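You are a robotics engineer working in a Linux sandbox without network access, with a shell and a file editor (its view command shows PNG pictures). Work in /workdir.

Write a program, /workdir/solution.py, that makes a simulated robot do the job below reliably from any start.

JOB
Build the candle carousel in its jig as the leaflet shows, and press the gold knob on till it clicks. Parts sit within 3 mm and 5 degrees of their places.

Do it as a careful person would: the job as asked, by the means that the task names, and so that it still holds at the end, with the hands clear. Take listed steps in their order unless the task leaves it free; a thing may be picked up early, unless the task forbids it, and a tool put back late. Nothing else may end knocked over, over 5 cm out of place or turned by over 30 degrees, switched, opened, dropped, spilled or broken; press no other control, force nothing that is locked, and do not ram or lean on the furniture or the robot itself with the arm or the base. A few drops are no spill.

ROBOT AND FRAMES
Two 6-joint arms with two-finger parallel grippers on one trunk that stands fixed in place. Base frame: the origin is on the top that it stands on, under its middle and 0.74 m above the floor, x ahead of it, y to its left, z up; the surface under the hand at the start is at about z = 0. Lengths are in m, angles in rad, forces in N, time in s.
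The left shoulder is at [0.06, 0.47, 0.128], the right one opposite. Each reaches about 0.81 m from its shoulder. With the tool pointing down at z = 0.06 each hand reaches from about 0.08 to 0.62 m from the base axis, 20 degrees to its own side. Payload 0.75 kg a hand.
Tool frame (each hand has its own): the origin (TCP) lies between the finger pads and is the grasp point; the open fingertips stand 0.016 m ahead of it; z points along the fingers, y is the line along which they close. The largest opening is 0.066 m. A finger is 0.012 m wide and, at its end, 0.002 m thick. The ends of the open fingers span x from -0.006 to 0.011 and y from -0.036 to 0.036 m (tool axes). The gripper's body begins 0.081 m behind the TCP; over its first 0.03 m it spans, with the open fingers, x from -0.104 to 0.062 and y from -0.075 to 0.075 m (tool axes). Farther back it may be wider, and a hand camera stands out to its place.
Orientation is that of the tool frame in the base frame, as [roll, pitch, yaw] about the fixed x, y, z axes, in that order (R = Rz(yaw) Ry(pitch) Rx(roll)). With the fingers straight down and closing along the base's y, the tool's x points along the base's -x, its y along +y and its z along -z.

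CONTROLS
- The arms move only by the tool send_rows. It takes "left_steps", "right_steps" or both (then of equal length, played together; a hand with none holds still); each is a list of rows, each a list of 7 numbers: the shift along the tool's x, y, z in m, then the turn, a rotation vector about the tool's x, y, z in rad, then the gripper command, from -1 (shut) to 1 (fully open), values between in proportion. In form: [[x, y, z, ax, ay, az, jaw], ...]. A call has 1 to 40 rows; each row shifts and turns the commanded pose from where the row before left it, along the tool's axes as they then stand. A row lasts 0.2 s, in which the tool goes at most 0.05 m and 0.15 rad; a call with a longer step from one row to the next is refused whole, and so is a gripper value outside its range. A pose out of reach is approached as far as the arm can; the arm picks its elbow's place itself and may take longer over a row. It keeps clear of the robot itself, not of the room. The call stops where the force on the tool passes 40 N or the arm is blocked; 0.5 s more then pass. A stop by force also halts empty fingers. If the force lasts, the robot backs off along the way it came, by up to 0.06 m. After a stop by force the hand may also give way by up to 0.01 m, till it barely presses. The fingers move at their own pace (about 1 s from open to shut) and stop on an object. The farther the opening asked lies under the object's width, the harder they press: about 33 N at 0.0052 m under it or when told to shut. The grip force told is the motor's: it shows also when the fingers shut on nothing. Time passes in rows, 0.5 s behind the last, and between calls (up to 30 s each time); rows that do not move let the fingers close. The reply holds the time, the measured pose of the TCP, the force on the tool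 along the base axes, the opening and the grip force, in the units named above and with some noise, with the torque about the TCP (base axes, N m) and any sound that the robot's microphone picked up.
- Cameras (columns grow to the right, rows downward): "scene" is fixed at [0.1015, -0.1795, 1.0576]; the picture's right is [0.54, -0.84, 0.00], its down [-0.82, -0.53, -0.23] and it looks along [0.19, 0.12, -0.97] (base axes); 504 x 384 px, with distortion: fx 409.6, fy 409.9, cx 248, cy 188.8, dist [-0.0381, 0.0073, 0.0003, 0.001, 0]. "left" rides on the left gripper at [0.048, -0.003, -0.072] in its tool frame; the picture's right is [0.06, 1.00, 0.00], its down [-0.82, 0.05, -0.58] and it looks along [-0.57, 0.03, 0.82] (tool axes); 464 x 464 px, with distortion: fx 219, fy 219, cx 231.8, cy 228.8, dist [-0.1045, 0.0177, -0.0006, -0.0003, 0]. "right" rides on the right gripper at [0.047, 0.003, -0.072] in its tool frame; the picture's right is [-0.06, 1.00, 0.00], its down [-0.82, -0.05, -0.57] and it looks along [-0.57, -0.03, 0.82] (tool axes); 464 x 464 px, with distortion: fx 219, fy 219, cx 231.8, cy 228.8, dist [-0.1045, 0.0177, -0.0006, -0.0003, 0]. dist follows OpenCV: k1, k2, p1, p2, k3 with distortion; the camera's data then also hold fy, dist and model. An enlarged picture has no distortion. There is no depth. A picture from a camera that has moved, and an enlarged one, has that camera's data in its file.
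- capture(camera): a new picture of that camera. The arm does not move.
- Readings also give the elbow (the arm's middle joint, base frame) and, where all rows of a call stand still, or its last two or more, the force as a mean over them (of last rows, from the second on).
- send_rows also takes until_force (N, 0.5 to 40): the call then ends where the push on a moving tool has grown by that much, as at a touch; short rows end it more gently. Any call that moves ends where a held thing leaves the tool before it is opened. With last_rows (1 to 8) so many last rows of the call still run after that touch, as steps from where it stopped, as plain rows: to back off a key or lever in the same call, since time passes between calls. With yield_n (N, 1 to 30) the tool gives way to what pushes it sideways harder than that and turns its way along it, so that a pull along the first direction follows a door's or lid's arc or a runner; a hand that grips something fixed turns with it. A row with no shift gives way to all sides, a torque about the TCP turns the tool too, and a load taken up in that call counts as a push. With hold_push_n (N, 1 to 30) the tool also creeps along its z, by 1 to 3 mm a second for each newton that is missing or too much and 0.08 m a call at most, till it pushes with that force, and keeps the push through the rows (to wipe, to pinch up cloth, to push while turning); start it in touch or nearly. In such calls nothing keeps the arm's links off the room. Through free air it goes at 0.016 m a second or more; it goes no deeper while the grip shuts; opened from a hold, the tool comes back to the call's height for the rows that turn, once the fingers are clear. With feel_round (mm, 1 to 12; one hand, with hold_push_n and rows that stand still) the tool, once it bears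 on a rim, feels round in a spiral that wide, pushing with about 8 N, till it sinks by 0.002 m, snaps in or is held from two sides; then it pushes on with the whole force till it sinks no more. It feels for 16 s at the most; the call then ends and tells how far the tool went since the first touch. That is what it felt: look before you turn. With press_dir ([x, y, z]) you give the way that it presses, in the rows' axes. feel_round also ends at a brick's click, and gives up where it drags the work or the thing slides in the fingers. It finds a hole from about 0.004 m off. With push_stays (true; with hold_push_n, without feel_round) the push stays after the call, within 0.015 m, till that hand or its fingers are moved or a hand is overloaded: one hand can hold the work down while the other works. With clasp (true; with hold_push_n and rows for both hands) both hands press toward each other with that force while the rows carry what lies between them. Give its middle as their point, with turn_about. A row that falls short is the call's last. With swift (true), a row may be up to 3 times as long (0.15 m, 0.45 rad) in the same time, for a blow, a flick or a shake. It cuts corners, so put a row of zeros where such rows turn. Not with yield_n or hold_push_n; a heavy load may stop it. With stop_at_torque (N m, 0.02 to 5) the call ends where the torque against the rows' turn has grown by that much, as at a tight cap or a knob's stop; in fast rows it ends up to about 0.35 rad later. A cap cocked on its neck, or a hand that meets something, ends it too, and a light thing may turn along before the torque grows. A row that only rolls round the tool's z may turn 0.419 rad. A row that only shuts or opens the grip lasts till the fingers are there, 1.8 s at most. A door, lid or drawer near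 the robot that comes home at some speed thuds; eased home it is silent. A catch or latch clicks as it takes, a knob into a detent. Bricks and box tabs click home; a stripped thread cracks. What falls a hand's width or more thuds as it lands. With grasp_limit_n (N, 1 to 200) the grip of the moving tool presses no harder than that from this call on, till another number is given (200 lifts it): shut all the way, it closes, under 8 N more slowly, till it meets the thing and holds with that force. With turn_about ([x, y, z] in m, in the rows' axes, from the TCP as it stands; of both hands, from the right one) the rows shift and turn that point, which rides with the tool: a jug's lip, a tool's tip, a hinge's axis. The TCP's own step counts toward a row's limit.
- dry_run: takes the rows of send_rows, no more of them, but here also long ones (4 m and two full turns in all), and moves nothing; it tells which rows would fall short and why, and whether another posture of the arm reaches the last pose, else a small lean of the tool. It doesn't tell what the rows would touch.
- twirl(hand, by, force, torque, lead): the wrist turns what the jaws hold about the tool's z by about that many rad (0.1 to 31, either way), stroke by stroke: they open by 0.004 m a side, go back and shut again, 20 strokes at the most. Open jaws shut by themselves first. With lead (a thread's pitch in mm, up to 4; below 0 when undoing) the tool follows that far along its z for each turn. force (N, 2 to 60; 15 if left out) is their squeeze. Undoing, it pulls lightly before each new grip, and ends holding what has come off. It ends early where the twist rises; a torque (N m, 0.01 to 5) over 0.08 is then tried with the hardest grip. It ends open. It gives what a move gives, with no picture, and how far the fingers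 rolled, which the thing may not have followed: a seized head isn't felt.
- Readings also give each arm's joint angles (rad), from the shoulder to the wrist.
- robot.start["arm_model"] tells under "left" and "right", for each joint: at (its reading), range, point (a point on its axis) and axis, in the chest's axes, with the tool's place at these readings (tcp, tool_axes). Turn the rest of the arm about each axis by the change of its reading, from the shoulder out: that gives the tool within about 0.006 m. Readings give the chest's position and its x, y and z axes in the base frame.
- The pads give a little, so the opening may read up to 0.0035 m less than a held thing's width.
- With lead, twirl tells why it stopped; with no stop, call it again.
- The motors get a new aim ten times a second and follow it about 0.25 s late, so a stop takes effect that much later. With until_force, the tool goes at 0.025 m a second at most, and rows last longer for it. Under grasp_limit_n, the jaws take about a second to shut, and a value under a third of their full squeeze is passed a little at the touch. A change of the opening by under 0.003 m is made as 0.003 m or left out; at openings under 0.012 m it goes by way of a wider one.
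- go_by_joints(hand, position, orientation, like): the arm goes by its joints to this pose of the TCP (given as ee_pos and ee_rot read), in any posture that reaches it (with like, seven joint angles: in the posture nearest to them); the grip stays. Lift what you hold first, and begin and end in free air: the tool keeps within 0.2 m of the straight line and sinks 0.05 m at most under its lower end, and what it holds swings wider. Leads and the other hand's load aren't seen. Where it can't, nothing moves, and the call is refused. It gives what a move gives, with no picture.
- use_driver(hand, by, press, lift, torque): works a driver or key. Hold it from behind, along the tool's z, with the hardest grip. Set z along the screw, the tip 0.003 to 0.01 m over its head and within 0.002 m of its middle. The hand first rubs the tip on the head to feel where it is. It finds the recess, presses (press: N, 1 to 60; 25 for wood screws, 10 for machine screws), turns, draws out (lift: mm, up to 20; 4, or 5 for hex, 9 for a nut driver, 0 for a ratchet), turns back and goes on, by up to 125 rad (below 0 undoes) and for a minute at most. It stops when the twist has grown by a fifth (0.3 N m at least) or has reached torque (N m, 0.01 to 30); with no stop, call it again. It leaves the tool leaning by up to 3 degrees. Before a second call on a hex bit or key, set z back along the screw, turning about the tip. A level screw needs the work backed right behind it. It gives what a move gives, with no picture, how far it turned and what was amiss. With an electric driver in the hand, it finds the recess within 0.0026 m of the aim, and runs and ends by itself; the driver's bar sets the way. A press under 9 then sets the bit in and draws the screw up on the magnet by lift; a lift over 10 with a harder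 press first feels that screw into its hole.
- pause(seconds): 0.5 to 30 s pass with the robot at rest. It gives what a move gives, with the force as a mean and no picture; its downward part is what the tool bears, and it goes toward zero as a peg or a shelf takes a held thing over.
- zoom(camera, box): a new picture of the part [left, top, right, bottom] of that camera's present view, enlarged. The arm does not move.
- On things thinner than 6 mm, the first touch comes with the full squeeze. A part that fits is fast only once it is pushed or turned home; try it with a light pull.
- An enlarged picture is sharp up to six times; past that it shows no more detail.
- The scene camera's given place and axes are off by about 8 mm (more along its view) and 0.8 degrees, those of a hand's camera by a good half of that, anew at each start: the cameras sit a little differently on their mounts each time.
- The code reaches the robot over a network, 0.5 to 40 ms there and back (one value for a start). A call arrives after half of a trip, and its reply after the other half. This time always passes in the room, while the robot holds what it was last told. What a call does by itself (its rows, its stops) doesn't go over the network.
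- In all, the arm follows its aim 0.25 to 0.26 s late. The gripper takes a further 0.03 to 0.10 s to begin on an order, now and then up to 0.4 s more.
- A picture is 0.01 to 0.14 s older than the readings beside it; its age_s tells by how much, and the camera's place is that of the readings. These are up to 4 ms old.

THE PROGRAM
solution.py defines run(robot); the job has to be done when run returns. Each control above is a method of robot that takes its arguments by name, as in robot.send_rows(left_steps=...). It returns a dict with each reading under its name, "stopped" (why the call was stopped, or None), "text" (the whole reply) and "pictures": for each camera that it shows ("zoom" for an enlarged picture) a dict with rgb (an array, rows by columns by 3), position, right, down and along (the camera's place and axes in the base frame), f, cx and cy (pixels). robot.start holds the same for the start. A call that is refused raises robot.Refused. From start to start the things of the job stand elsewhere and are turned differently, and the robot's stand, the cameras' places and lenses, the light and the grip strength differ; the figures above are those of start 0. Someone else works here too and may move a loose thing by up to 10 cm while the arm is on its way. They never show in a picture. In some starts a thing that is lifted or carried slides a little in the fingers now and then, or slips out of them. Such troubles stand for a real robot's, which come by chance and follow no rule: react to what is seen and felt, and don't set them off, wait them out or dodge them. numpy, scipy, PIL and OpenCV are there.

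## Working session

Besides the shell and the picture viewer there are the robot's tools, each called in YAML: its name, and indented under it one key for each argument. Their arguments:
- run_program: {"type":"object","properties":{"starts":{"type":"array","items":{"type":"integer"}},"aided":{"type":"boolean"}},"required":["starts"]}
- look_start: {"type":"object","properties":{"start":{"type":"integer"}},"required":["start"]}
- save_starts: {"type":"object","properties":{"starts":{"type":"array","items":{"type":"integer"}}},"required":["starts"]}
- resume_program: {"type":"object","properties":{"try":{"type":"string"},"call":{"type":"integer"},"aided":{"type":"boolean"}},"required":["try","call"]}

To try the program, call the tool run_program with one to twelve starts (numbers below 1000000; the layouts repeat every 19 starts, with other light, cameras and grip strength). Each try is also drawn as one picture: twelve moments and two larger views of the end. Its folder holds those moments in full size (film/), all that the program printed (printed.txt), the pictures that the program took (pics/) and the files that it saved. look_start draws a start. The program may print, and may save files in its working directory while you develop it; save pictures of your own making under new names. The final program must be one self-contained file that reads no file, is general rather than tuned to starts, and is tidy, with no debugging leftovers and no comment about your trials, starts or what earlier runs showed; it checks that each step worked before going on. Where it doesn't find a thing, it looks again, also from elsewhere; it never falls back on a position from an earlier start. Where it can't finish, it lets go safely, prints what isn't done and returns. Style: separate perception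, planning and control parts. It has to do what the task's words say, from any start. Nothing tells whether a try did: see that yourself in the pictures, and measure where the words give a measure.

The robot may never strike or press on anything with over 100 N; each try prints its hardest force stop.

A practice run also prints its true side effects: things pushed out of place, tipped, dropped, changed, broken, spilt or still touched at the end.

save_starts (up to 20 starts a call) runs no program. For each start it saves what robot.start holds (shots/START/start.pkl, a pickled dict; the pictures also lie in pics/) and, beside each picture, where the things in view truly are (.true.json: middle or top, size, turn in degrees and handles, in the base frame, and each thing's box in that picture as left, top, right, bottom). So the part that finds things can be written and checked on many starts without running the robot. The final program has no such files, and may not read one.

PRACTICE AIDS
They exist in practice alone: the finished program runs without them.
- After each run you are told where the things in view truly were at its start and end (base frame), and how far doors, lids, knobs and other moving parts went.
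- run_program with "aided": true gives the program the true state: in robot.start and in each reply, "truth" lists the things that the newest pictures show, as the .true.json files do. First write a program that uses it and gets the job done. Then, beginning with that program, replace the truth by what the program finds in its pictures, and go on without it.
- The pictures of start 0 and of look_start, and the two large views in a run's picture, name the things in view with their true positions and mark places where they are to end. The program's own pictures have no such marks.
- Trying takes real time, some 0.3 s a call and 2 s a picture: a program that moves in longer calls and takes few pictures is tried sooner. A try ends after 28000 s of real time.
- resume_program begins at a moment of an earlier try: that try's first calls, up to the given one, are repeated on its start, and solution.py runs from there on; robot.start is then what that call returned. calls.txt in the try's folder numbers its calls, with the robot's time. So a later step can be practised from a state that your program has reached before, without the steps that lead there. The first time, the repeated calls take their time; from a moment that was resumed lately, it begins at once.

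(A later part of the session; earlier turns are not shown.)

run_program:
  starts: [67,68]

```text
start 67: the program ran to its end; ended at 1588 s after 1120 calls; force stops 0; side effects: none; picture: runs/035_start67/film.png
truly, at the start (base frame, m): spindle turntable middle [0.242, 0.262, 0.089], turned 83.0 degrees; snowman figure middle [0.132, 0.309, 0.028], turned 80.0 degrees; snowman figure middle [0.259, 0.376, 0.028], turned -57.0 degrees; snowman figure middle [0.488, 0.056, 0.028], turned 43.0 degrees; taper candle middle [0.46, -0.122, 0.038], turned -90.0 degrees; taper candle middle [0.46, -0.177, 0.038], turned -90.0 degrees; taper candle middle [0.46, -0.232, 0.038], turned -90.0 degrees; taper candle middle [0.46, -0.287, 0.038], turned -90.0 degrees; turned pillar middle [0.385, 0.243, 0.082], turned -90.0 degrees; turned pillar middle [0.385, 0.177, 0.082], turned -90.0 degrees; bridge bar middle [0.484, 0.36, 0.006], turned 22.0 degrees; fan wheel middle [0.228, -0.219, 0.013], turned -156.0 degrees; spindle knob middle [0.587, -0.213, 0.018], turned -54.0 degrees; carousel base middle [0.33, 0.02, 0.024], turned -90.0 degrees; carousel leaflet middle [0.672, 0.035, 0.133], turned -91.0 degrees; ball knob middle [0.296, 0.485, 0.01], turned 0.0 degrees
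truly, at the end (base frame, m): spindle turntable middle [0.331, 0.02, 0.115], turned -7.0 degrees; snowman figure middle [0.327, -0.011, 0.062], turned 60.0 degrees; snowman figure middle [0.359, 0.032, 0.062], turned 95.0 degrees; snowman figure middle [0.306, 0.039, 0.062], turned -36.0 degrees; taper candle middle [0.269, -0.042, 0.056], turned -16.0 degrees; taper candle middle [0.269, 0.082, 0.056], turned -61.0 degrees; taper candle middle [0.393, -0.042, 0.056], turned -24.0 degrees; taper candle middle [0.393, 0.083, 0.056], turned -76.0 degrees; turned pillar middle [0.33, 0.09, 0.084], turned -180.0 degrees; turned pillar middle [0.33, -0.05, 0.084], turned -143.0 degrees; bridge bar middle [0.33, 0.02, 0.153], turned -90.0 degrees; fan wheel middle [0.331, 0.02, 0.18], turned 165.0 degrees; spindle knob middle [0.331, 0.02, 0.211], turned -39.0 degrees; ball knob middle [0.352, 0.485, 0.01], turned 0.0 degrees; ball knob middle [0.296, 0.485, 0.01], turned 0.0 degrees; ball knob middle [0.408, 0.485, 0.01], turned 0.0 degrees

start 68: the program ran to its end; ended at 1447 s after 1035 calls; force stops 0; side effects: none; picture: runs/035_start68/film.png
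truly, at the start (base frame, m): spindle turntable middle [0.252, 0.064, 0.089], turned -67.0 degrees; snowman figure middle [0.053, 0.169, 0.028], turned -94.0 degrees; snowman figure middle [0.254, 0.272, 0.028], turned -9.0 degrees; snowman figure middle [0.467, -0.1, 0.028], turned -96.0 degrees; taper candle middle [0.46, -0.272, 0.038], turned -90.0 degrees; taper candle middle [0.46, -0.327, 0.038], turned -90.0 degrees; taper candle middle [0.46, -0.382, 0.038], turned -90.0 degrees; taper candle middle [0.46, -0.437, 0.038], turned -90.0 degrees; turned pillar middle [0.385, 0.093, 0.082], turned -90.0 degrees; turned pillar middle [0.385, 0.027, 0.082], turned -90.0 degrees; bridge bar middle [0.452, 0.202, 0.006], turned 151.0 degrees; fan wheel middle [0.24, -0.344, 0.013], turned -1.0 degrees; spindle knob middle [0.474, -0.167, 0.018], turned 110.0 degrees; carousel base middle [0.33, -0.13, 0.024], turned -90.0 degrees; ball knob middle [0.352, 0.335, 0.01], turned 0.0 degrees; ball knob middle [0.296, 0.335, 0.01], turned 0.0 degrees
truly, at the end (base frame, m): spindle turntable middle [0.329, -0.13, 0.115], turned -93.0 degrees; snowman figure middle [0.298, -0.129, 0.062], turned 139.0 degrees; snowman figure middle [0.346, -0.104, 0.062], turned -163.0 degrees; snowman figure middle [0.343, -0.158, 0.062], turned -80.0 degrees; taper candle middle [0.391, -0.069, 0.056], turned 136.0 degrees; taper candle middle [0.267, -0.192, 0.056], turned -28.0 degrees; taper candle middle [0.39, -0.193, 0.056], turned 165.0 degrees; taper candle middle [0.267, -0.068, 0.056], turned -31.0 degrees; turned pillar middle [0.33, -0.061, 0.084], turned 179.0 degrees; turned pillar middle [0.329, -0.201, 0.084], turned 24.0 degrees; bridge bar middle [0.329,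 -0.131, 0.153], turned -90.0 degrees; fan wheel middle [0.329, -0.13, 0.18], turned -102.0 degrees; spindle knob middle [0.329, -0.13, 0.211], turned 33.0 degrees; square top frame middle [0.3, 0.46, 0.017], turned -90.0 degrees; ball knob middle [0.296, 0.335, 0.01], turned 0.0 degrees; ball knob middle [0.352, 0.335, 0.01], turned 0.0 degrees
```

```bash
cd /workdir; cat dev/st.py; python3 dev/st.py 035 50; rm -rf dev/src_bak7; cp -r src dev/src_bak7
```

```text
import sys,glob,re,itertools
for d in sorted(glob.glob(f'/workdir/runs/{sys.argv[1]}_start*'),key=lambda d:int(d.split('_start')[1])):
    out=[];cur=None
    for l in open(d+'/log.txt',errors='ignore'):
        if l.startswith('====='): w=l.split(); cur=[w[1][:2]+w[2][0].upper()+('*' if 'Spot' in l else ''),0,'']; out.append(cur)
        elif cur and l.startswith('watch'): cur[1]+=1
        elif cur and l.startswith('slid'): cur[2]+='s'
        elif l.startswith('stock'): out.append(['S','',''])
        elif l.startswith('!!!!!'):
            m=re.sub(r'\s+',' ',l[6:].strip()).replace('the ','').replace('[','').replace(']',''); c=re.search(r' call (\d+)$',m)
            out.append(['['+m.split(' @')[0][:int(sys.argv[2]) if sys.argv[2:] else 45]+(' '+c[1] if c else '')+']','',''])
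        elif l.startswith(('The car','Not done','CPU','Traceback')): out.append([l.strip()[:40].replace('The carousel is built and its knob press','DONE'),'',''])
    s=' '.join(f'{a}{b}{c}' for a,b,c in out); s=re.sub(r'(S )+',lambda m:'S'*(len(m[0])//2)+' ',s)
    s=re.sub(r'(\[([^\]\d]+)\d+\] S+ )(\[\2\d+\] S* ?)+',r'\1... ',s)
    print(d.split('_start')[1],s)
67 SSS tuL5 snL7 snR6 snL5 caR7 caR6 caR6 caR5 piL5 piL6 [no hand can take a bar to its place 767] S baL11 faR5 knR7 S DONE CPU 709 t=1588 call 1120
68 S tuR5 snL5 snR11 snR6 caR6 caR5 caR8 caR5 piR5 piR5 baL*2 baR11 faR5 knR7 S DONE CPU 440 t=1447 call 1035
```

```bash
cd /workdir; cat src/j_fit.py src/k_job.py
```

```text
# ======================================================================================
# Assembly: watching a part closely
# ======================================================================================

IN_HAND = doubt(4, (0.6, 3, 0.6))    # in the tool's axes: a held part can turn only about the pads
SET_DOWN = doubt(3, (3, 3, 5))
SEATED = {TURNTABLE: doubt((0.4, 0.4, 0.3), (0.3, 0.3, 5)), PILLAR: doubt(0.3, 0.15)}


def squared(kind, in_hand):
    """A part's pose in the tool frame, turned so that its sides lie flat against the pads."""
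    across = in_hand[1, :3]
    flat = unit(across * ((0, 1, 0) if kind is BAR else (1, 1, 0)))
    rot = in_hand[:3, :3] @ swing(flat, across)
    return frame(rot, PAD - rot @ apply(inverse(in_hand), PAD))


def slips(part, tool, angles):
    """Poses that a held part takes if it turns about the pads by those angles and slides down between them."""
    pad = apply(tool, PAD)
    drops = np.arange(-4 * MM, part.heights[1] - pad[2] + 9 * MM, MM)
    return (frames(turn(np.outer(angles, tool[:3, 1]))[:, None], pad - np.outer(drops, UP)) @ shifted(part.pose, -pad)).reshape(-1, 4, 4)


class Glance:
    """Pictures of one part from one hand or both. At a seat, the cameras' places and what
    carries the seat are fitted along with the part."""

    def __init__(self, bench, part, hands, seat):
        self.bench, self.part, kind = bench, part, part.kind
        lenses = {hand: hand.lens() for hand in hands if hand}
        self.wide, self.close = [bench.view(hand, lens) for hand, lens in lenses.items()], []
        sights = [(foot + 5 * MM * UP, min(kind.radius, 0.02 if kind is BAR else 0.03) + 0.02) for foot in kind.feet]
        for hand, lens in lenses.items():
            whole = [(kind.centre, kind.size)] if kind.height > 0.05 and hand is not hands[0] else []
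            self.close += [bench.view(hand, lens, apply(part.pose, point), radius) for point, radius in sights + whole]
        self.doubts, self.expected, self.anchors = {}, {}, []
        if seat:
            self.anchors = [bench.base]
            for lens in lenses.values():
                self.doubts[lens], self.expected[lens] = LENS_DOUBT, lens.pose
            for carrier in bench.seated(TURNTABLE) + bench.seated(PILLAR):
                if carrier in seat.carriers or (kind is BAR and carrier.kind is TURNTABLE):
                    self.doubts[carrier] = SEATED[carrier.kind]
                    self.expected[carrier] = carrier.seat.pose_for(carrier.kind, carrier.pose)

    def likeliest(self, groups, count):
        """The poses, out of groups of similar ones, that the pictures speak for most."""
        part = self.part
        scene = [thing for thing in self.bench.things if thing is not part]
        scores = [likelihoods(self.wide, Part(part.kind, typical), poses, scene, 2.0) for typical, poses in groups]
        poses = np.vstack([poses for _, poses in groups])
        return [poses[k] for k in itertools.islice(peaks(part.kind, poses, np.concatenate(scores), 4 * MM), count)]

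    def fit(self, starts, doubts, expect=lambda pose: pose, favour=0.0):
        """Fits the part from each of the starting poses, and keeps the best fit."""
        part, things, doubts = self.part, self.bench.things, {self.part: doubts, **self.doubts}

        def fitting():
            expected = {part: expect(part.pose), **self.expected}
            fit(self.wide, things, doubts, (10, 6, 4), self.anchors, expected)
            fit(self.wide + self.close, things, doubts, (6, 4, 3, 2), self.anchors, expected)

        best_fit(part, starts, doubts, fitting, favour)
        self.bench.reseat()


def apart(kind, one, other):
    """How far the ends of a part are from each other in two poses."""
    points = np.array([*kind.feet, kind.height * UP])
    return norm(apply(one, points) - apply(other, points)).max()


class Watcher:
    """Finds exactly where a part is before it is gripped, while it is held and once it is let go."""

    def __init__(self, bench):
        self.bench = bench

    def inspect(self, hand, part, reach):
        """Fits a loose part, which may be off by the reach, in the hand's pictures."""
        bench, kind, lens, before = self.bench, part.kind, hand.lens(), Part(part.kind, part.pose)
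        views = [bench.view(hand, lens), bench.view(hand, lens, part.middle, kind.size + reach)]
        scene = [thing for thing in bench.things if thing is not part]
        doubts = {part: lying_doubt(part) if part.fallen else resting_doubt(part)}

        def fitting():
            fit(views[:1], bench.things, doubts, (6, 4), expected={part: before.pose})
            fit(views, bench.things, doubts, (6, 4, 3, 2), expected={part: before.pose})

        best_fit(part, [best_place(views[1], kind, [before.pose], scene, reach)[0]], doubts, fitting)
        if part.support < WELL_SEEN:
            best_fit(part, [part.pose, before.pose], doubts, fitting)
        if not part.seen or norm(part.middle - before.middle) > reach + 8 * MM * (part.support > WELL_SEEN):
            part.pose = before.pose
            raise Trouble(f"the {kind.name} isn't where it was")

    def watch(self, hand, seat=None, helper=None):
        """Finds how the held part sits in the fingers, where it may have slid or turned."""
        part, kind = hand.held, hand.held.kind
        for _ in range(2):
            tool = hand.tool
            before = part.pose = tool @ hand.in_hand
            glance, doubts = Glance(self.bench, part, [hand, helper], seat), firmness(IN_HAND, tool[:3, :3])
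            if hand.empty:
                raise Trouble(f"the {kind.name} has slipped out")

            def expect(pose):
                return tool @ squared(kind, inverse(tool) @ pose)

            slid = glance.likeliest([(before, slips(part, tool, np.arange(-12, 13, 1.5) * DEG))], 1)
            glance.fit([before] + [pose for pose in slid if apart(kind, pose, before) > 3.5 * MM], doubts, expect)
            if part.support < WELL_SEEN:
                groups = [slips(Part(kind, before), tool, (angle + np.arange(-4.5, 5, 3)) * DEG) for angle in range(-96, 97, 12)]
                slid = glance.likeliest([(poses[len(poses) // 2 + 4], poses) for poses in groups], 3)
                glance.fit([part.pose] + slid, doubts, expect, favour=0.12 if part.fallen else 0.03)
            if part.seen:
                hand.in_hand = inverse(tool) @ part.pose
                if apart(kind, part.pose, before) < 8 * MM:
                    break
        if not part.seen:
            part.pose = tool @ hand.in_hand
            raise Trouble(f"the {kind.name} can't be made out in the fingers")

    def confirm(self, part, hands, seat):
        """Checks that a part that has been let go is where it belongs."""
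        glance, kind, before = Glance(self.bench, part, hands, seat), part.kind, part.pose
        risen = glance.likeliest([(before, raised(before, np.arange(-3, 15) * MM))], 1)
        glance.fit([before] + [pose for pose in risen if apart(kind, pose, before) > 3.5 * MM], SET_DOWN)
        if not (part.seen and seat.holds(part)):
            raise Trouble(f"the {kind.name} doesn't sit right")
        part.pose, part.seat = seat.pose_for(kind, part.pose), seat

    def post_helper(self, hand, seat):
        """Puts the other hand where its camera sees the seat's mouth from the side; None if it can't."""
        bench, helper, kind = self.bench, self.bench.other(hand), hand.held.kind
        target = apply(seat.pose, seat.gates[-1, 0] * UP)
        own = unit((hand.arm.lens(hand.joints)[:3, 3] - target)[:2])
        around = np.array([(9, 0, 5), (-9, 0, 5), (0, 9, 5), (0, -9, 5), (0, 0, 25), (0, 0, 45)]) * MM
        points = target + ((kind.feet @ seat.pose[:3, :3].T)[:, None] + around).reshape(-1, 3)

        def merit(joints):
            eyes = helper.arm.lens(joints)[:, :3, 3]
            across = np.abs(unit((eyes - target)[:, :2]) @ (own[1], -own[0]))
            return (3 * bench.visibility(helper, joints, points).mean(1) + across - 5 * norm(eyes - target)
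                    - unit(eyes - target)[:, 2] - 0.15 * norm((joints - helper.joints) * LEVERS))

        helper.asked_opening = FULL_OPENING
        for joints in bench.viewpoints(helper, target, (0.14, 0.4), (8, 45), merit, gap=0.04)[:3]:
            corners = bench.route(helper, joints)
            if corners is not None:
                helper.travel(corners)
                return helper
        return None


# ======================================================================================
# Assembly: taking one part to its seat
# ======================================================================================

RUN_UP = 14 * MM
HARDEST_PRESS = 30    # N


class Fitter:
    """Picks parts up and sets them into their seats, checking each move by eye."""

    def __init__(self, bench):
        self.bench, self.watcher = bench, Watcher(bench)
        self.planner = Planner(bench, least_gap=MM, least_slack=-0.1)

    def make(self, move):
        """Carries out a move; if placing fails with the part still in hand, it is begun once more."""
        hand, part, seat = move.hand, move.part, move.seat
        self.grasp(hand, part, move.tool, move.opening)
        if not seat.engages(part):
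            self.lift(hand, part.heights[0] + lift_of(part.kind))
        try:
            self.place(hand, seat)
        except Trouble:
            if not hand.holds():
                raise
            self.back_out(hand, seat)
            self.place(hand, seat)

    def grasp(self, hand, part, tool, opening):
        """Grips a loose part. The first look is from above its top, as it may have been moved."""
        bench, kind, planned, inspect = self.bench, part.kind, part.pose, self.watcher.inspect

        def goal():
            return part.aligned(planned) @ inverse(planned) @ tool

        hand.asked_opening = opening
        rise = max(part.heights[1] + 25 * MM - backed(tool, APPROACH)[2, 3], 25 * MM)
        bench.go(hand, hand.arm.joints(raised(backed(tool, APPROACH), rise)))
        inspect(hand, part, 12 * MM)
        hand.line(backed(goal(), APPROACH))
        approach = Approach(hand, goal(), -RUN_UP * tool[:3, 2])
        inspect(hand, part, 6 * MM)
        for _ in range(2):
            approach.run(backed(goal(), 18 * MM))
        inspect(hand, part, 4 * MM)
        for _ in range(4):
            arrived = approach.run(goal())
            miss = np.abs(apply(inverse(goal()) @ hand.tool, PAD) - PAD)
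            if not arrived or (miss < np.array([1.5, 1.0, 1.5]) * MM).all():
                break
        if norm(miss) > 4 * MM:
            raise Trouble(f"the fingers don't get round the {kind.name}")
        hand.relax()
        hand.grip(0.0)
        if not kind.least_width - 3.5 * MM < hand.opening < kind.width + 1.5 * MM:
            hand.grip(opening)
            raise Trouble(f"the grip on the {kind.name} is wrong")
        hand.held, hand.in_hand = part, squared(kind, inverse(hand.tool) @ part.pose)
        part.seat, part.hemmed_in = None, False
        bench.vacate(part)

    def lift(self, hand, level):
        """Raises the held part straight up till it is seen to hang above the level, clear of all else."""
        part = hand.held
        for _ in range(5):
            tools = raised(hand.tool, max(level - part.heights[0], 0) + np.arange(16) * 8 * MM)
            joints = hand.arm.joints(tools)
            clear = self.bench.room(hand, other_arm=False).gaps(joints)[:, 0]
            hand.line(tools[(np.minimum(clear, 6 * MM) - (slack(joints) < -0.1)).argmax()], 8 * MM)
            self.watcher.watch(hand)
            if part.heights[0] > level - 8 * MM:
                return
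        raise Trouble(f"the {part.kind.name} doesn't come clear")

    def holding(self, hand, seat, height):
        """The tool pose that holds the part in line with its seat at a height over it."""
        return seat.pose_for(hand.held.kind, hand.tool @ hand.in_hand, height) @ inverse(hand.in_hand)

    def over(self, hand, seat):
        """The merit of the best way to seat the held part, and the tool pose in which it waits for that."""
        kind = hand.held.kind
        merit, tool = self.planner.placing(self.planner.room(hand, kind, EXIT_SLACK), kind, seat, inverse(hand.in_hand))
        return merit, raised(tool, seat.mouth + hover_of(kind))

    def carry(self, hand, seat):
        merit, tool = self.over(hand, seat)
        if merit == -np.inf:
            raise Trouble(f"the {hand.held.kind.name} can't be seated with this grip")
        self.bench.go(hand, hand.arm.joints(tool))
        hand.held.pose = hand.tool @ hand.in_hand

    def place(self, hand, seat):
        """Carries the held part to its seat, lowers it in, lets go and checks that it sits."""
        part = hand.held
        if not seat.engages(part):
            self.carry(hand, seat)
        if isinstance(seat, Spot):
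            self.watcher.watch(hand)
            self.set_down(hand, seat)
            self.watcher.inspect(hand, part, 20 * MM)
        else:
            helper = self.watcher.post_helper(hand, seat)
            self.lower(hand, seat, helper)
            self.release(hand)
            self.watcher.confirm(part, [hand, helper], seat)

    def set_down(self, hand, spot):
        """Lowers the held part onto the table and lets go."""
        part, approach = hand.held, Approach(hand, self.holding(hand, spot, spot.mouth), RUN_UP * UP)
        approach.run(self.holding(hand, spot, spot.mouth))
        approach.go_on(self.holding(hand, spot, -MM))
        pose = hand.tool @ hand.in_hand
        part.pose = shifted(spot.pose_for(part.kind, pose), (pose - spot.pose)[:3, 3] * (1, 1, 0))
        self.release(hand)

    def release(self, hand):
        """Opens the fingers as far as there is room for, and draws the hand back."""
        kind, slacks = hand.held.kind, np.linspace(EXIT_SLACK, ENTRY_SLACK + 2 * MM, 5)
        joints = hand.arm.joints(backed(hand.tool, APPROACH * np.array([0, 0.3, 0.6, 1])))
        clear = [min(self.planner.room(hand, kind, beside).gaps(joints)[:, 0].min(), beside) for beside in slacks]
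        hand.relax()
        hand.grip(kind.width + 2 * slacks[np.argmax(clear)])
        hand.held = None
        hand.line(backed(hand.tool, APPROACH), 6 * MM)

    def lower(self, hand, seat, helper):
        """Lines the part up just above each gate, lowers it through and pushes it home. What is
        done next depends on where the part is seen to be."""
        part, lined, stuck, misses = hand.held, None, False, 0
        self.watcher.watch(hand, seat, helper)
        approach = Approach(hand, self.holding(hand, seat, seat.mouth), RUN_UP * UP)
        while misses < 10:
            self.check_room(hand, seat)
            beside, height = seat.offset(part)
            ahead = [gate for gate in seat.gates if height > gate[0] - 1.5 * MM or beside > 4 * MM]
            if not ahead and not stuck:
                if self.push_home(hand, seat, helper, approach):
                    return
                stuck, misses = True, misses + 2
                continue
            gate, play = ahead[0] if ahead else seat.gates[-1]
            above = self.holding(hand, seat, gate + 3 * MM)
            if lined == gate and beside < play * (1 + misses / 4):
                approach.go_on(self.holding(hand, seat, max(gate - 4 * MM, 0)))
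                lined, misses = None, misses + (gate == seat.gates[-1, 0])
            elif approach.runs and lined is None and height > gate + 1.5 * MM and gate < seat.mouth:
                approach.go_on(above)
                lined = gate
            else:
                approach.settle(above, apply(hand.in_hand, part.kind.feet), 0.7 * play)
                lined, stuck, misses = gate, False, misses + (lined == gate)
            self.watcher.watch(hand, seat, helper)
        raise Trouble(f"the {part.kind.name} doesn't go in")

    def check_room(self, hand, seat):
        """A part that has slid or turned in the fingers may leave the hand no room at the seat."""
        joints = hand.arm.joints(np.array([self.holding(hand, seat, height) for height in (0, seat.mouth)]))
        if self.planner.room(hand, hand.held.kind, 0).gaps(joints).min() < -MM or slack(joints).min() < -0.15:
            raise Trouble(f"the {hand.held.kind.name} has shifted too far in the fingers")

    def push_home(self, hand, seat, helper, approach):
        """Lowers the part the rest of the way, and tells whether it got there."""
        part, self.bench.link.heard = hand.held, ""
        for _ in range(2):
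            grip = hand.in_hand
            approach.go_on(self.holding(hand, seat, 0.0))
            self.watcher.watch(hand, seat, helper)
            if seat.offset(part)[1] < 1.2 * MM or apart(part.kind, grip, hand.in_hand) < 1.5 * MM:
                break
        if part.kind is KNOB:
            return self.press(hand, seat, helper, approach)
        for _ in range(2):
            if seat.offset(part)[1] < 1.2 * MM or approach.load() > 9:
                break
            approach.push(self.holding(hand, seat, 0.0), 3)
            self.watcher.watch(hand, seat, helper)
        return seat.offset(part)[1] < 1.5 * MM

    def press(self, hand, seat, helper, approach):
        """Presses the knob straight down, harder and harder, till it snaps on."""
        goal, link = self.holding(hand, seat, 0.0), self.bench.link
        for _ in range(25):
            if link.snapped() or approach.load() > HARDEST_PRESS:
                break
            approach.push(goal, 2.5)
        pressed = approach.load() > HARDEST_PRESS
        hand.relax()
        self.watcher.watch(hand, seat, helper)
        return link.snapped() or (pressed and seat.offset(hand.held)[1] < MM)

    def back_out(self, hand, seat=None):
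        """Takes the held part up and away from what it may be touching."""
        part = hand.held
        part.pose = hand.tool @ hand.in_hand
        near = seat and seat.offset(part)[0] < 0.03
        self.lift(hand, max(seat.pose[2, 3] + seat.mouth + 0.02 if near else 0, part.heights[0] + 0.01))

    def put_away(self, hand):
        """Sets the held part down on the table and lets go; standing and well clear of all else, if that can be done."""
        kind = hand.held.kind
        for margin, lean in itertools.product((8 * MM, 0), (*kind.rests, lean_of(hand.tool @ hand.in_hand))):
            spots = self.bench.free_spots(kind, lean, margin)
            merits = {spot: self.over(hand, spot)[0] for spot in spots[::len(spots) // 30 + 1]}
            if max(merits.values(), default=-np.inf) > -np.inf:
                spot = max(merits, key=merits.get)
                self.carry(hand, spot)
                return self.set_down(hand, spot)
        raise Trouble(f"there is no place to set the {kind.name} down")

    def withdraw(self, hand):
        """Takes an empty hand out from among things: back along its fingers or upward, whichever is clearer."""
        room, steps = self.bench.room(hand), np.arange(6) * 0.01
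        ways = [hand.arm.joints(tools) for tools in (backed(hand.tool, steps), raised(hand.tool, steps))]
        clear = [room.gaps(way).min(1) - (slack(way) < -0.1) for way in ways]
        if clear[0][0] < 0.04:
            hand.follow(ways[np.argmax([each.min() + each.mean() for each in clear])][1:])

    def clear(self, hand, seat=None):
        """Frees a hand after a mishap: sets down what it still holds, and draws it back."""
        for step in (functools.partial(self.back_out, seat=seat), *[self.put_away] * 3, self.release):
            with contextlib.suppress(Trouble):
                if hand.holds():
                    step(hand)
        self.withdraw(hand)
# ======================================================================================
# Assembly: the whole job
# ======================================================================================

MOST_ROUNDS = 25      # of taking stock and building on
MOST_MISHAPS = 6      # with no headway between them
MOST_DETOURS = 10     # moves in a row that make no headway


class Job:
    def __init__(self, robot):
        self.bench = Bench(robot)
        self.scout, self.fitter = Scout(self.bench), Fitter(self.bench)
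        self.mishaps, self.most_seated, self.seat = 0, 0, None

    def options(self, kind, seats):
        """What could be done next, best first. The margins are made narrower only where there is no other way."""
        planners = [Planner(self.bench, gap, beside, whim=0.3 * self.mishaps) for gap, beside in
                    ((LEAST_GAP, ENTRY_SLACK), (2 * MM, 6 * MM), (0.5 * MM, 4 * MM), (-1.5 * MM, 3 * MM))]
        for stray in self.bench.strays():
            if stray.kind is not kind:
                yield from (planner.set_aside(stray) for planner in planners)
                yield planners[2].make_room(stray)
        yield from (planner.move(kind, seats) for planner in planners)
        yield from map(planners[2].make_room, self.bench.loose(kind))

    def plan(self, kind, seats):
        for move in filter(None, self.options(kind, seats)):
            return move
        raise Trouble(f"no hand can take a {kind.name} to its place")

    def build(self):
        """Fills the seats in the leaflet's order, after moving aside what would get hemmed in."""
        for kind in (KNOB, FAN, BAR) if self.mishaps < 3 else ():
            if move := Planner(self.bench, whim=0.3 * self.mishaps).move_aside(kind):
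                self.make(move)
        detours = 0
        while step := next_step(self.bench):
            self.make(self.plan(*step))
            seated, detours = sum(len(self.bench.seated(kind)) for kind in KIT), detours + 1
            if seated > self.most_seated:
                self.mishaps, self.most_seated, detours = 0, seated, 0
            if detours >= MOST_DETOURS:
                raise Trouble(f"no headway is made with the {step[0].name}")

    def make(self, move):
        self.seat = move.seat
        self.fitter.make(move)

    def clear_hands(self):
        for hand in sorted(self.bench.hands, key=lambda hand: hand.held is None):
            with contextlib.suppress(Trouble):
                self.fitter.clear(hand, self.seat)
        for hand in self.bench.hands * 2:
            with contextlib.suppress(Trouble):
                hand.asked_opening = hand.opening
                self.bench.park(hand)

    def work(self):
        """Each round takes stock and builds on from there, so the last one checks the finished carousel."""
        bench = self.bench
        for _ in range(MOST_ROUNDS):
            try:
                if not bench.calibrated:
                    bench.calibrate()
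                self.scout.survey()
                if not next_step(bench):
                    return
                self.build()
            except (Trouble, ValueError, IndexError) as trouble:
                print(f"Mishap: {trouble}.")
                self.mishaps += 1
            self.clear_hands()
            if self.mishaps >= MOST_MISHAPS:
                return

    def report(self):
        missing = [f"{kind.count - len(self.bench.seated(kind))} x {kind.name}"
                   for kind in KIT if len(self.bench.seated(kind)) < kind.count]
        print("Not done, still to fit: " + ", ".join(missing) if missing else "The carousel is built and its knob pressed on.")


def run(robot):
    job = Job(robot)
    job.work()
    job.report()
```

run_program:
  starts: [69,70,71,72,73,74]

```text
start 69: the program ran to its end; ended at 1264 s after 999 calls; force stops 0; side effects: none; picture: runs/036_start69/film.png
truly, at the start (base frame, m): spindle turntable middle [0.095, 0.15, 0.089], turned -60.0 degrees; snowman figure middle [0.464, 0.091, 0.028], turned 142.0 degrees; snowman figure middle [0.299, 0.352, 0.028], turned -122.0 degrees; snowman figure middle [0.471, 0.023, 0.028], turned -127.0 degrees; taper candle middle [0.46, -0.172, 0.038], turned -90.0 degrees; taper candle middle [0.46, -0.227, 0.038], turned -90.0 degrees; taper candle middle [0.46, -0.282, 0.038], turned -90.0 degrees; taper candle middle [0.46, -0.337, 0.038], turned -90.0 degrees; turned pillar middle [0.385, 0.193, 0.082], turned -90.0 degrees; turned pillar middle [0.385, 0.127, 0.082], turned -90.0 degrees; bridge bar middle [0.48, 0.211, 0.018], turned -101.0 degrees; fan wheel middle [0.259, -0.298, 0.013], turned -159.0 degrees; spindle knob middle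 [0.483, -0.076, 0.018], turned -40.0 degrees; carousel base middle [0.33, -0.03, 0.024], turned -90.0 degrees; carousel leaflet middle [0.679, -0.03, 0.133], turned -90.0 degrees; ball knob middle [0.352, 0.435, 0.01], turned 0.0 degrees
truly, at the end (base frame, m): spindle turntable middle [0.33, -0.029, 0.115], turned 57.0 degrees; snowman figure middle [0.303, -0.043, 0.062], turned -86.0 degrees; snowman figure middle [0.332, 0.001, 0.062], turned -82.0 degrees; snowman figure middle [0.356, -0.047, 0.062], turned -48.0 degrees; taper candle middle [0.392, 0.033, 0.056], turned -30.0 degrees; taper candle middle [0.268, 0.033, 0.056], turned 22.0 degrees; taper candle middle [0.268, -0.091, 0.056], turned 30.0 degrees; taper candle middle [0.392, -0.091, 0.056], turned 83.0 degrees; turned pillar middle [0.33, 0.04, 0.084], turned -106.0 degrees; turned pillar middle [0.33, -0.099, 0.084], turned -119.0 degrees; bridge bar middle [0.33, -0.03, 0.153], turned 90.0 degrees; fan wheel middle [0.33, -0.029, 0.18], turned -25.0 degrees; spindle knob middle [0.33, -0.029, 0.211], turned -96.0 degrees; ball knob middle [0.352, 0.435, 0.01], turned 0.0 degrees; ball knob middle [0.296, 0.435, 0.01], turned 0.0 degrees; ball knob middle [0.408, 0.435, 0.01], turned 0.0 degrees

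start 70: the program ran to its end; ended at 1722 s after 1312 calls; force stops 0; side effects: none; picture: runs/036_start70/film.png
truly, at the start (base frame, m): spindle turntable middle [0.097, 0.167, 0.089], turned -137.0 degrees; snowman figure middle [0.296, 0.075, 0.028], turned 151.0 degrees; snowman figure middle [0.388, 0.229, 0.028], turned -132.0 degrees; snowman figure middle [0.347, 0.319, 0.028], turned -161.0 degrees; taper candle middle [0.46, -0.222, 0.038], turned -90.0 degrees; taper candle middle [0.46, -0.277, 0.038], turned -90.0 degrees; taper candle middle [0.46, -0.332, 0.038], turned -90.0 degrees; taper candle middle [0.46, -0.387, 0.038], turned -90.0 degrees; turned pillar middle [0.385, 0.143, 0.082], turned -90.0 degrees; turned pillar middle [0.385, 0.077, 0.082], turned -90.0 degrees; bridge bar middle [0.483, 0.161, 0.018], turned 111.0 degrees; fan wheel middle [0.241, -0.351, 0.013], turned 101.0 degrees; spindle knob middle [0.459, -0.099, 0.018], turned -87.0 degrees; carousel base middle [0.33, -0.08, 0.024], turned -90.0 degrees; ball knob middle [0.352, 0.385, 0.01], turned 0.0 degrees; ball knob middle [0.408, 0.385, 0.01], turned 0.0 degrees
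truly, at the end (base frame, m): spindle turntable middle [0.331, -0.081, 0.115], turned -78.0 degrees; snowman figure middle [0.3, -0.087, 0.062], turned 131.0 degrees; snowman figure middle [0.34, -0.052, 0.062], turned -65.0 degrees; snowman figure middle [0.351, -0.104, 0.062], turned 122.0 degrees; taper candle middle [0.392, -0.143, 0.056], turned -14.0 degrees; taper candle middle [0.268, -0.019, 0.056], turned 32.0 degrees; taper candle middle [0.393, -0.019, 0.056], turned -81.0 degrees; taper candle middle [0.269, -0.143, 0.056], turned 108.0 degrees; turned pillar middle [0.331, -0.151, 0.084], turned 3.0 degrees; turned pillar middle [0.33, -0.011, 0.084], turned -139.0 degrees; bridge bar middle [0.33, -0.081, 0.153], turned 90.0 degrees; fan wheel middle [0.331, -0.081, 0.18], turned -138.0 degrees; spindle knob middle [0.331, -0.081, 0.211], turned 14.0 degrees; square top frame middle [0.3, 0.51, 0.017], turned -90.0 degrees; ball knob middle [0.352, 0.385, 0.01], turned 0.0 degrees; ball knob middle [0.296, 0.385, 0.01], turned 0.0 degrees

start 71: the program ran to its end; ended at 1335 s after 1029 calls; force stops 0; side effects: none; picture: runs/036_start71/film.png
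truly, at the start (base frame, m): spindle turntable middle [0.241, 0.299, 0.089], turned -1.0 degrees; snowman figure middle [0.324, 0.188, 0.028], turned 69.0 degrees; snowman figure middle [0.271, 0.442, 0.028], turned -107.0 degrees; snowman figure middle [0.278, 0.395, 0.028], turned 96.0 degrees; taper candle middle [0.46, -0.122, 0.038], turned -90.0 degrees; taper candle middle [0.46, -0.177, 0.038], turned -90.0 degrees; taper candle middle [0.46, -0.232, 0.038], turned -90.0 degrees; taper candle middle [0.46, -0.287, 0.038], turned -90.0 degrees; turned pillar middle [0.385, 0.243, 0.082], turned -90.0 degrees; turned pillar middle [0.385, 0.177, 0.082], turned -90.0 degrees; bridge bar middle [0.551, 0.269, 0.006], turned -55.0 degrees; fan wheel middle [0.201, -0.211, 0.013], turned 128.0 degrees; spindle knob middle [0.415, -0.155, 0.018], turned -178.0 degrees; carousel base middle [0.33, 0.02, 0.024], turned -90.0 degrees; carousel leaflet middle [0.628, -0.065, 0.133], turned -91.0 degrees; ball knob middle [0.296, 0.485, 0.01], turned 0.0 degrees
truly, at the end (base frame, m): spindle turntable middle [0.33, 0.02, 0.115], turned 57.0 degrees; snowman figure middle [0.357, 0.003, 0.062], turned 130.0 degrees; snowman figure middle [0.303, 0.006, 0.062], turned -159.0 degrees; snowman figure middle [0.332, 0.051, 0.062], turned -67.0 degrees; taper candle middle [0.269, 0.082, 0.056], turned -67.0 degrees; taper candle middle [0.393, -0.042, 0.056], turned -84.0 degrees; taper candle middle [0.269, -0.042, 0.056], turned -61.0 degrees; taper candle middle [0.392, 0.083, 0.056], turned -76.0 degrees; turned pillar middle [0.331, -0.05, 0.084], turned 44.0 degrees; turned pillar middle [0.33, 0.09, 0.084], turned -36.0 degrees; bridge bar middle [0.331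, 0.02, 0.153], turned -90.0 degrees; fan wheel middle [0.331, 0.02, 0.18], turned 13.0 degrees; spindle knob middle [0.33, 0.02, 0.211], turned -120.0 degrees; ball knob middle [0.352, 0.485, 0.01], turned 0.0 degrees; ball knob middle [0.296, 0.485, 0.01], turned 0.0 degrees; ball knob middle [0.408, 0.485, 0.01], turned 0.0 degrees

start 72: the program ran to its end; ended at 1466 s after 1092 calls; force stops 0; side effects: none; picture: runs/036_start72/film.png
truly, at the start (base frame, m): spindle turntable middle [0.132, -0.038, 0.089], turned 43.0 degrees; snowman figure middle [0.255, 0.089, 0.028], turned 93.0 degrees; snowman figure middle [0.255, -0.035, 0.028], turned -174.0 degrees; snowman figure middle [0.523, -0.189, 0.028], turned 28.0 degrees; taper candle middle [0.46, -0.322, 0.038], turned -90.0 degrees; taper candle middle [0.46, -0.377, 0.038], turned -90.0 degrees; taper candle middle [0.46, -0.432, 0.038], turned -90.0 degrees; taper candle middle [0.46, -0.487, 0.038], turned -90.0 degrees; turned pillar middle [0.385, 0.043, 0.082], turned -90.0 degrees; turned pillar middle [0.385, -0.023, 0.082], turned -90.0 degrees; bridge bar middle [0.498, 0.135, 0.006], turned 13.0 degrees; fan wheel middle [0.272, -0.424, 0.013], turned -157.0 degrees; spindle knob middle [0.472, -0.133, 0.018], turned 146.0 degrees; tin roof middle [0.465, 0.41, 0.035], turned -90.0 degrees; square top frame middle [0.3, 0.41, 0.017], turned -90.0 degrees; lantern base middle [0.32, 0.61, 0.015], turned -90.0 degrees
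truly, at the end (base frame, m): spindle turntable middle [0.33, -0.181, 0.115], turned -41.0 degrees; snowman figure middle [0.31, -0.204, 0.062], turned 82.0 degrees; snowman figure middle [0.36, -0.186, 0.062], turned 4.0 degrees; snowman figure middle [0.32, -0.151, 0.062], turned -109.0 degrees; taper candle middle [0.269, -0.242, 0.056], turned 45.0 degrees; taper candle middle [0.268, -0.119, 0.056], turned -46.0 degrees; taper candle middle [0.392, -0.118, 0.056], turned 157.0 degrees; taper candle middle [0.392, -0.243, 0.056], turned 173.0 degrees; turned pillar middle [0.33, -0.111, 0.084], turned -83.0 degrees; turned pillar middle [0.33, -0.251, 0.084], turned 15.0 degrees; bridge bar middle [0.33, -0.18, 0.153], turned -90.0 degrees; fan wheel middle [0.33, -0.181, 0.18], turned 137.0 degrees; spindle knob middle [0.33, -0.181, 0.211], turned 85.0 degrees; square top frame middle [0.3, 0.41, 0.017], turned -90.0 degrees; tin roof middle [0.465, 0.41, 0.035], turned -90.0 degrees; ball knob middle [0.352, 0.285, 0.01], turned 0.0 degrees

start 73: the program ran to its end; ended at 1214 s after 991 calls; force stops 0; side effects: none; picture: runs/036_start73/film.png
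truly, at the start (base frame, m): spindle turntable middle [0.088, 0.195, 0.089], turned 165.0 degrees; snowman figure middle [0.099, 0.314, 0.028], turned 3.0 degrees; snowman figure middle [0.325, 0.268, 0.028], turned 159.0 degrees; snowman figure middle [0.462, 0.016, 0.028], turned -97.0 degrees; taper candle middle [0.46, -0.122, 0.038], turned -90.0 degrees; taper candle middle [0.46, -0.177, 0.038], turned -90.0 degrees; taper candle middle [0.46, -0.232, 0.038], turned -90.0 degrees; taper candle middle [0.46, -0.287, 0.038], turned -90.0 degrees; turned pillar middle [0.385, 0.243, 0.082], turned -90.0 degrees; turned pillar middle [0.385, 0.177, 0.082], turned -90.0 degrees; bridge bar middle [0.533, 0.336, 0.006], turned -175.0 degrees; fan wheel middle [0.27, -0.229, 0.013], turned -159.0 degrees; spindle knob middle [0.522, -0.359, 0.018], turned 156.0 degrees; carousel base middle [0.33, 0.02, 0.024], turned -90.0 degrees; carousel leaflet middle [0.624, -0.037, 0.133], turned -97.0 degrees; ball knob middle [0.352, 0.485, 0.01], turned 0.0 degrees
truly, at the end (base frame, m): spindle turntable middle [0.33, 0.02, 0.115], turned 112.0 degrees; snowman figure middle [0.306, 0.039, 0.062], turned 163.0 degrees; snowman figure middle [0.326, -0.011, 0.062], turned 129.0 degrees; snowman figure middle [0.359, 0.032, 0.062], turned -167.0 degrees; taper candle middle [0.391, 0.082, 0.056], turned 45.0 degrees; taper candle middle [0.268, -0.042, 0.056], turned -61.0 degrees; taper candle middle [0.392, -0.042, 0.056], turned -23.0 degrees; taper candle middle [0.268, 0.082, 0.056], turned 30.0 degrees; turned pillar middle [0.33, -0.05, 0.084], turned -28.0 degrees; turned pillar middle [0.33, 0.09, 0.084], turned -103.0 degrees; bridge bar middle [0.33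, 0.02, 0.153], turned 90.0 degrees; fan wheel middle [0.33, 0.02, 0.18], turned -114.0 degrees; spindle knob middle [0.33, 0.02, 0.211], turned -101.0 degrees; ball knob middle [0.296, 0.485, 0.01], turned 0.0 degrees; ball knob middle [0.352, 0.485, 0.01], turned 0.0 degrees; ball knob middle [0.24, 0.485, 0.01], turned 0.0 degrees

start 74: the program ran to its end; ended at 1232 s after 994 calls; force stops 0; side effects: none; picture: runs/036_start74/film.png
truly, at the start (base frame, m): spindle turntable middle [0.24, 0.224, 0.089], turned 59.0 degrees; snowman figure middle [0.341, 0.313, 0.028], turned 26.0 degrees; snowman figure middle [0.475, 0.065, 0.028], turned -61.0 degrees; snowman figure middle [0.285, 0.405, 0.028], turned -80.0 degrees; taper candle middle [0.46, -0.122, 0.038], turned -90.0 degrees; taper candle middle [0.46, -0.177, 0.038], turned -90.0 degrees; taper candle middle [0.46, -0.232, 0.038], turned -90.0 degrees; taper candle middle [0.46, -0.287, 0.038], turned -90.0 degrees; turned pillar middle [0.385, 0.243, 0.082], turned -90.0 degrees; turned pillar middle [0.385, 0.177, 0.082], turned -90.0 degrees; bridge bar middle [0.486, 0.278, 0.018], turned -122.0 degrees; fan wheel middle [0.19, -0.248, 0.013], turned 38.0 degrees; spindle knob middle [0.363, -0.217, 0.018], turned -167.0 degrees; carousel base middle [0.33, 0.02, 0.024], turned -90.0 degrees; carousel leaflet middle [0.631, -0.046, 0.133], turned -83.0 degrees; ball knob middle [0.296, 0.485, 0.01], turned 0.0 degrees
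truly, at the end (base frame, m): spindle turntable middle [0.33, 0.021, 0.115], turned 173.0 degrees; snowman figure middle [0.334, 0.052, 0.062], turned 70.0 degrees; snowman figure middle [0.355, 0.003, 0.062], turned 0.0 degrees; snowman figure middle [0.302, 0.009, 0.062], turned -116.0 degrees; taper candle middle [0.268, -0.041, 0.056], turned -21.0 degrees; taper candle middle [0.268, 0.083, 0.056], turned -60.0 degrees; taper candle middle [0.392, -0.041, 0.056], turned -82.0 degrees; taper candle middle [0.393, 0.083, 0.056], turned -75.0 degrees; turned pillar middle [0.331, -0.049, 0.084], turned -29.0 degrees; turned pillar middle [0.33, 0.091, 0.084], turned -52.0 degrees; bridge bar middle [0.33, 0.021, 0.153], turned -90.0 degrees; fan wheel middle [0.33, 0.021, 0.18], turned -82.0 degrees; spindle knob middle [0.33, 0.021, 0.211], turned 94.0 degrees; ball knob middle [0.296, 0.485, 0.01], turned 0.0 degrees; ball knob middle [0.352, 0.485, 0.01], turned 0.0 degrees; ball knob middle [0.24, 0.485, 0.01], turned 0.0 degrees
```

```bash
cd /workdir; python3 dev/st.py 036 60; grep -c HEARD runs/036_*/log.txt; grep -h HEARD runs/036_*/log.txt | sort | uniq -c
```

```text
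69 S tuR0 [turntable isn't where it was 109] S tuL5 snL6 snR6 snL5 caR5 caR6 caR6 caR6 piR5 piL5 baL11 faR5 knR6 S DONE CPU 347 t=1264 call 999
70 S knR*2 tuR3ss [turntable can't be made out in fingers 171] [turntable can't be made out in fingers 178] S tuL5 snR6 snL5 snL*2 snR5 caR8 caR5 caR9 caR6 piR7 piR6 baL13 faR1 [right arm was stopped: stopped in row 8 (right hand): held t 1089] S faR5 knR7 S DONE CPU 443 t=1722 call 1312
71 S tuL5 snR5 snL5 snL5 caR8 caR7 caR5 caR10 piL5 piL5 baL12 faR5 knR7 S DONE CPU 404 t=1335 call 1029
72 S tuR5 snR9 snR6 snR7 caR6 caR6 caR5 caR7 piR6 piL10 baL11 faR5 knR6 S DONE CPU 407 t=1466 call 1092
73 S tuR5 snL5 snL5 snL7 caR7 caR7 caR5 caR6 piL5 piL8 baL11 faR5 knR6 S DONE CPU 298 t=1214 call 991
74 S tuL5 snL7 snR5 snL5 caR6 caR6 caR5 caR5 piL6 piL7 baL12 faR5 knR7 S DONE CPU 298 t=1232 call 994
runs/036_start69/log.txt:1
runs/036_start70/log.txt:2
runs/036_start71/log.txt:1
runs/036_start72/log.txt:1
runs/036_start73/log.txt:1
runs/036_start74/log.txt:1
      6 HEARD snap
      1 HEARD thud
```

View /workdir/runs/036_start70/film.png

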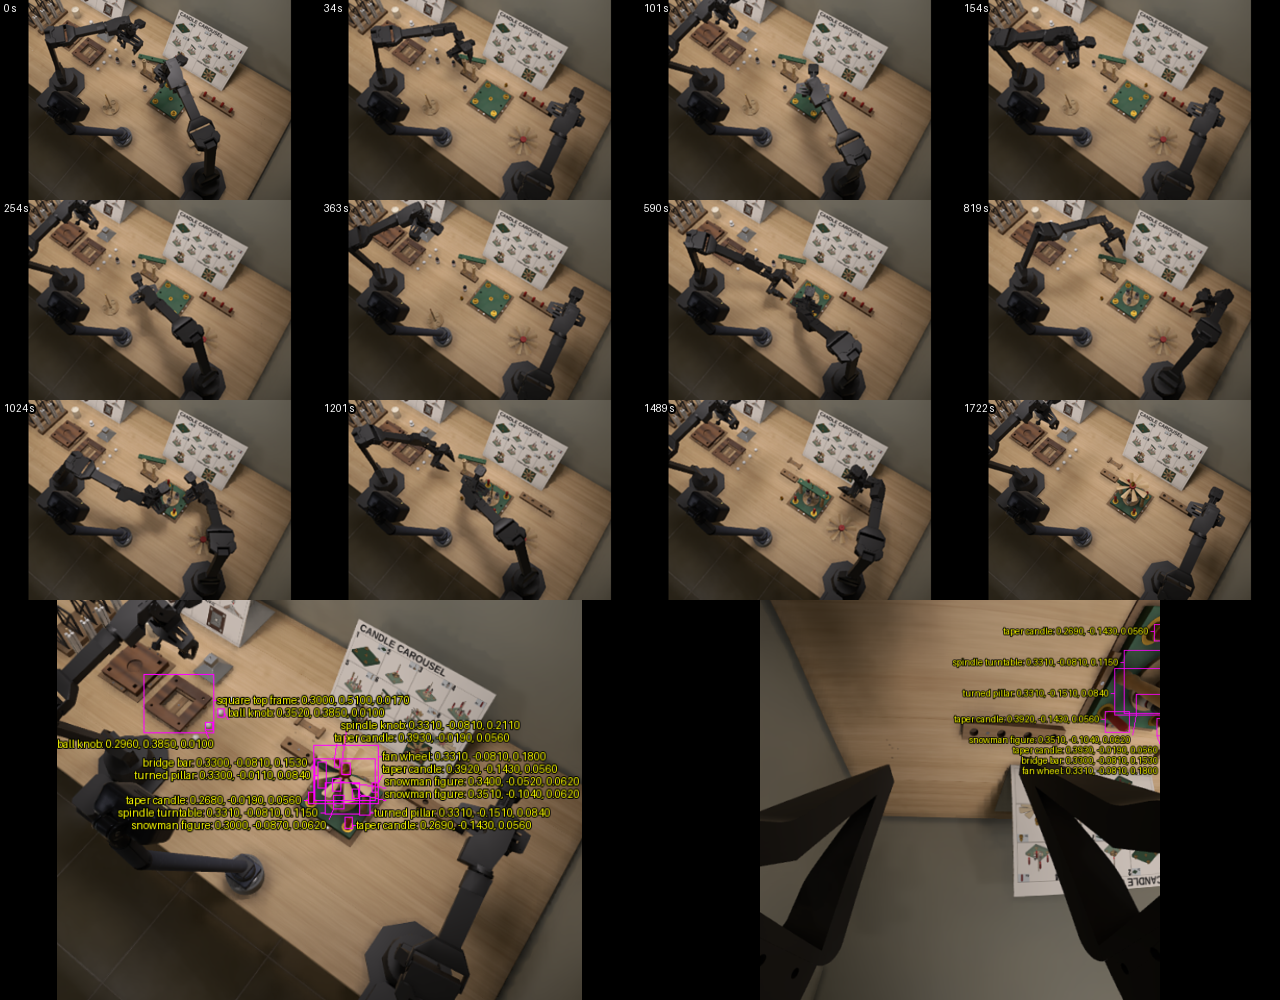

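```bash
cd /workdir; grep -v "^  fit" runs/036_start70/log.txt | grep -n "" | sed -n '/===== turntable right/,/^[0-9]*:stock/p' | cut -c1-220 | head -50; echo ......; grep -v "^  fit" runs/036_start70/log.txt | sed -n '/===== fan/,/^stock/p' | cut -c1-330 | head -30
```

```text
34:===== turntable right Seat [ 92.83 166.13   0.68] -> [327.89 -79.78  26.  ] open 26 grip 118/45 tilt 45 merit 2.8 t=254 call 143
35:inspect turntable [ 94.72 166.25   0.42] lean 0.2 yaw -107 sup 0.67 moved 1.9
36:inspect turntable [ 94.33 167.25  -0.8 ] lean 0.1 yaw -107 sup 0.64 moved 1.6
37:    run  short 0.8 miss 1.8 load 0.0
38:    run  short -0.9 miss 1.6 load 0.0
39:inspect turntable [ 94.09 167.19  -0.28] lean 0.0 yaw -107 sup 0.64 moved 0.6
40:    run  short 0.2 miss 0.1 load 0.0
41:gripped 6.8 t=269 call 156
42:watch 0.64 d=1.6 [ 94.2  165.95  29.12] w=6.8 fz=-3.7  t=270 call 159
43:!!!!! the turntable can't be made out in the fingers @ watch call 171
44:> back_out right t=306 call 173
45:!!!!! the turntable can't be made out in the fingers @ watch call 178
46:Mishap: the turntable can't be made out in the fingers.
47:> clear right t=307 call 178
48:> back_out right t=313 call 180
49:slid 80.8 [ 78.51   2.17 -18.85  -0.45  31.14   0.75]
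50:watch 0.35 d=80.8 [ 266.52 -117.41   68.57] w=3.9 fz=-4.1  t=314 call 185
51:slid 27.8 [ -0.7   -0.75 -27.75   0.08   4.27  -0.39]
52:watch 0.46 d=27.8 [ 249.76 -126.82  155.79] w=3.9 fz=-3.6  t=321 call 190
53:> put_away right t=326 call 192
54:> set_down right t=341 call 195
55:    run  short -2.1 miss 0.3 load 0.0
56:    go_on  short 0.5 miss 0.2 load -0.9
57:> release right t=345 call 197
58:> withdraw right t=349 call 200
59:> clear left t=351 call 201
60:> withdraw left t=351 call 201
61:stock 10 views cpu 27 t=429 call 255
......
===== fan right Seat [ 239.69 -351.44   -0.17] -> [327.78 -79.49 167.1 ] open 50 grip 23/20 tilt 20 merit 2.4 t=1400 call 1068
inspect fan [ 239.46 -350.9     0.05] lean 0.1 yaw 0 sup 0.58 moved 0.6
inspect fan [ 239.94 -351.36    0.22] lean 0.1 yaw 0 sup 0.65 moved 0.7
    run  short 2.8 miss 3.3 load 0.0
    run  short 0.2 miss 1.0 load 0.0
inspect fan [ 239.8  -351.19    0.6 ] lean 0.1 yaw 0 sup 0.62 moved 0.4
    run  short 0.0 miss 0.8 load 0.0
gripped 30.4 t=1426 call 1082
watch 0.70 d=2.8 [ 241.13 -356.31   46.45] w=30.4 fz=-3.8  t=1427 call 1085
HEARD thud
!!!!! the right arm was stopped: stopped in row 8 (right hand): the held thing left the tool; the commanded pose is now the measured one @ make/place/carry/go/travel/follow/send call 1089
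Mishap: the right arm was stopped: stopped in row 8 (right hand): the held thing left the tool; the commanded pose is now the measured one.
> clear left t=1437 call 1089
> withdraw left t=1437 call 1089
> clear right t=1439 call 1090
> withdraw right t=1439 call 1090
stock 14 views cpu 26 t=1524 call 1167
===== fan right Seat [ 288.63 -310.46    0.12] -> [327.78 -79.49 167.1 ] open 50 grip 23/20 tilt 20 merit 2.7 t=1524 call 1167
inspect fan [ 287.86 -310.28   -0.11] lean 0.1 yaw 1 sup 0.64 moved 0.8
inspect fan [ 288.07 -310.29   -0.2 ] lean 0.1 yaw 1 sup 0.67 moved 0.2
    run  short -0.5 miss 2.0 load 0.0
    run  short 0.3 miss 0.7 load 0.0
inspect fan [ 287.96 -310.21    0.09] lean 0.1 yaw 0 sup 0.69 moved 0.3
    run  short 0.8 miss 0.5 load 0.0
gripped 30.2 t=1569 call 1180
watch 0.71 d=0.8 [ 285.28 -311.01   45.12] w=30.2 fz=-4.4  t=1571 call 1183
watch 0.65 d=5.0 (array([ 2.45, 51.78]), 'lean 0.6') w=30.2 fz=1.3  t=1586 call 1190
    run  short -0.3 miss 1.3 load 0.0
    run  short 0.8 miss 0.5 load 0.0
    run  short -0.5 miss 0.8 load 0.0
```

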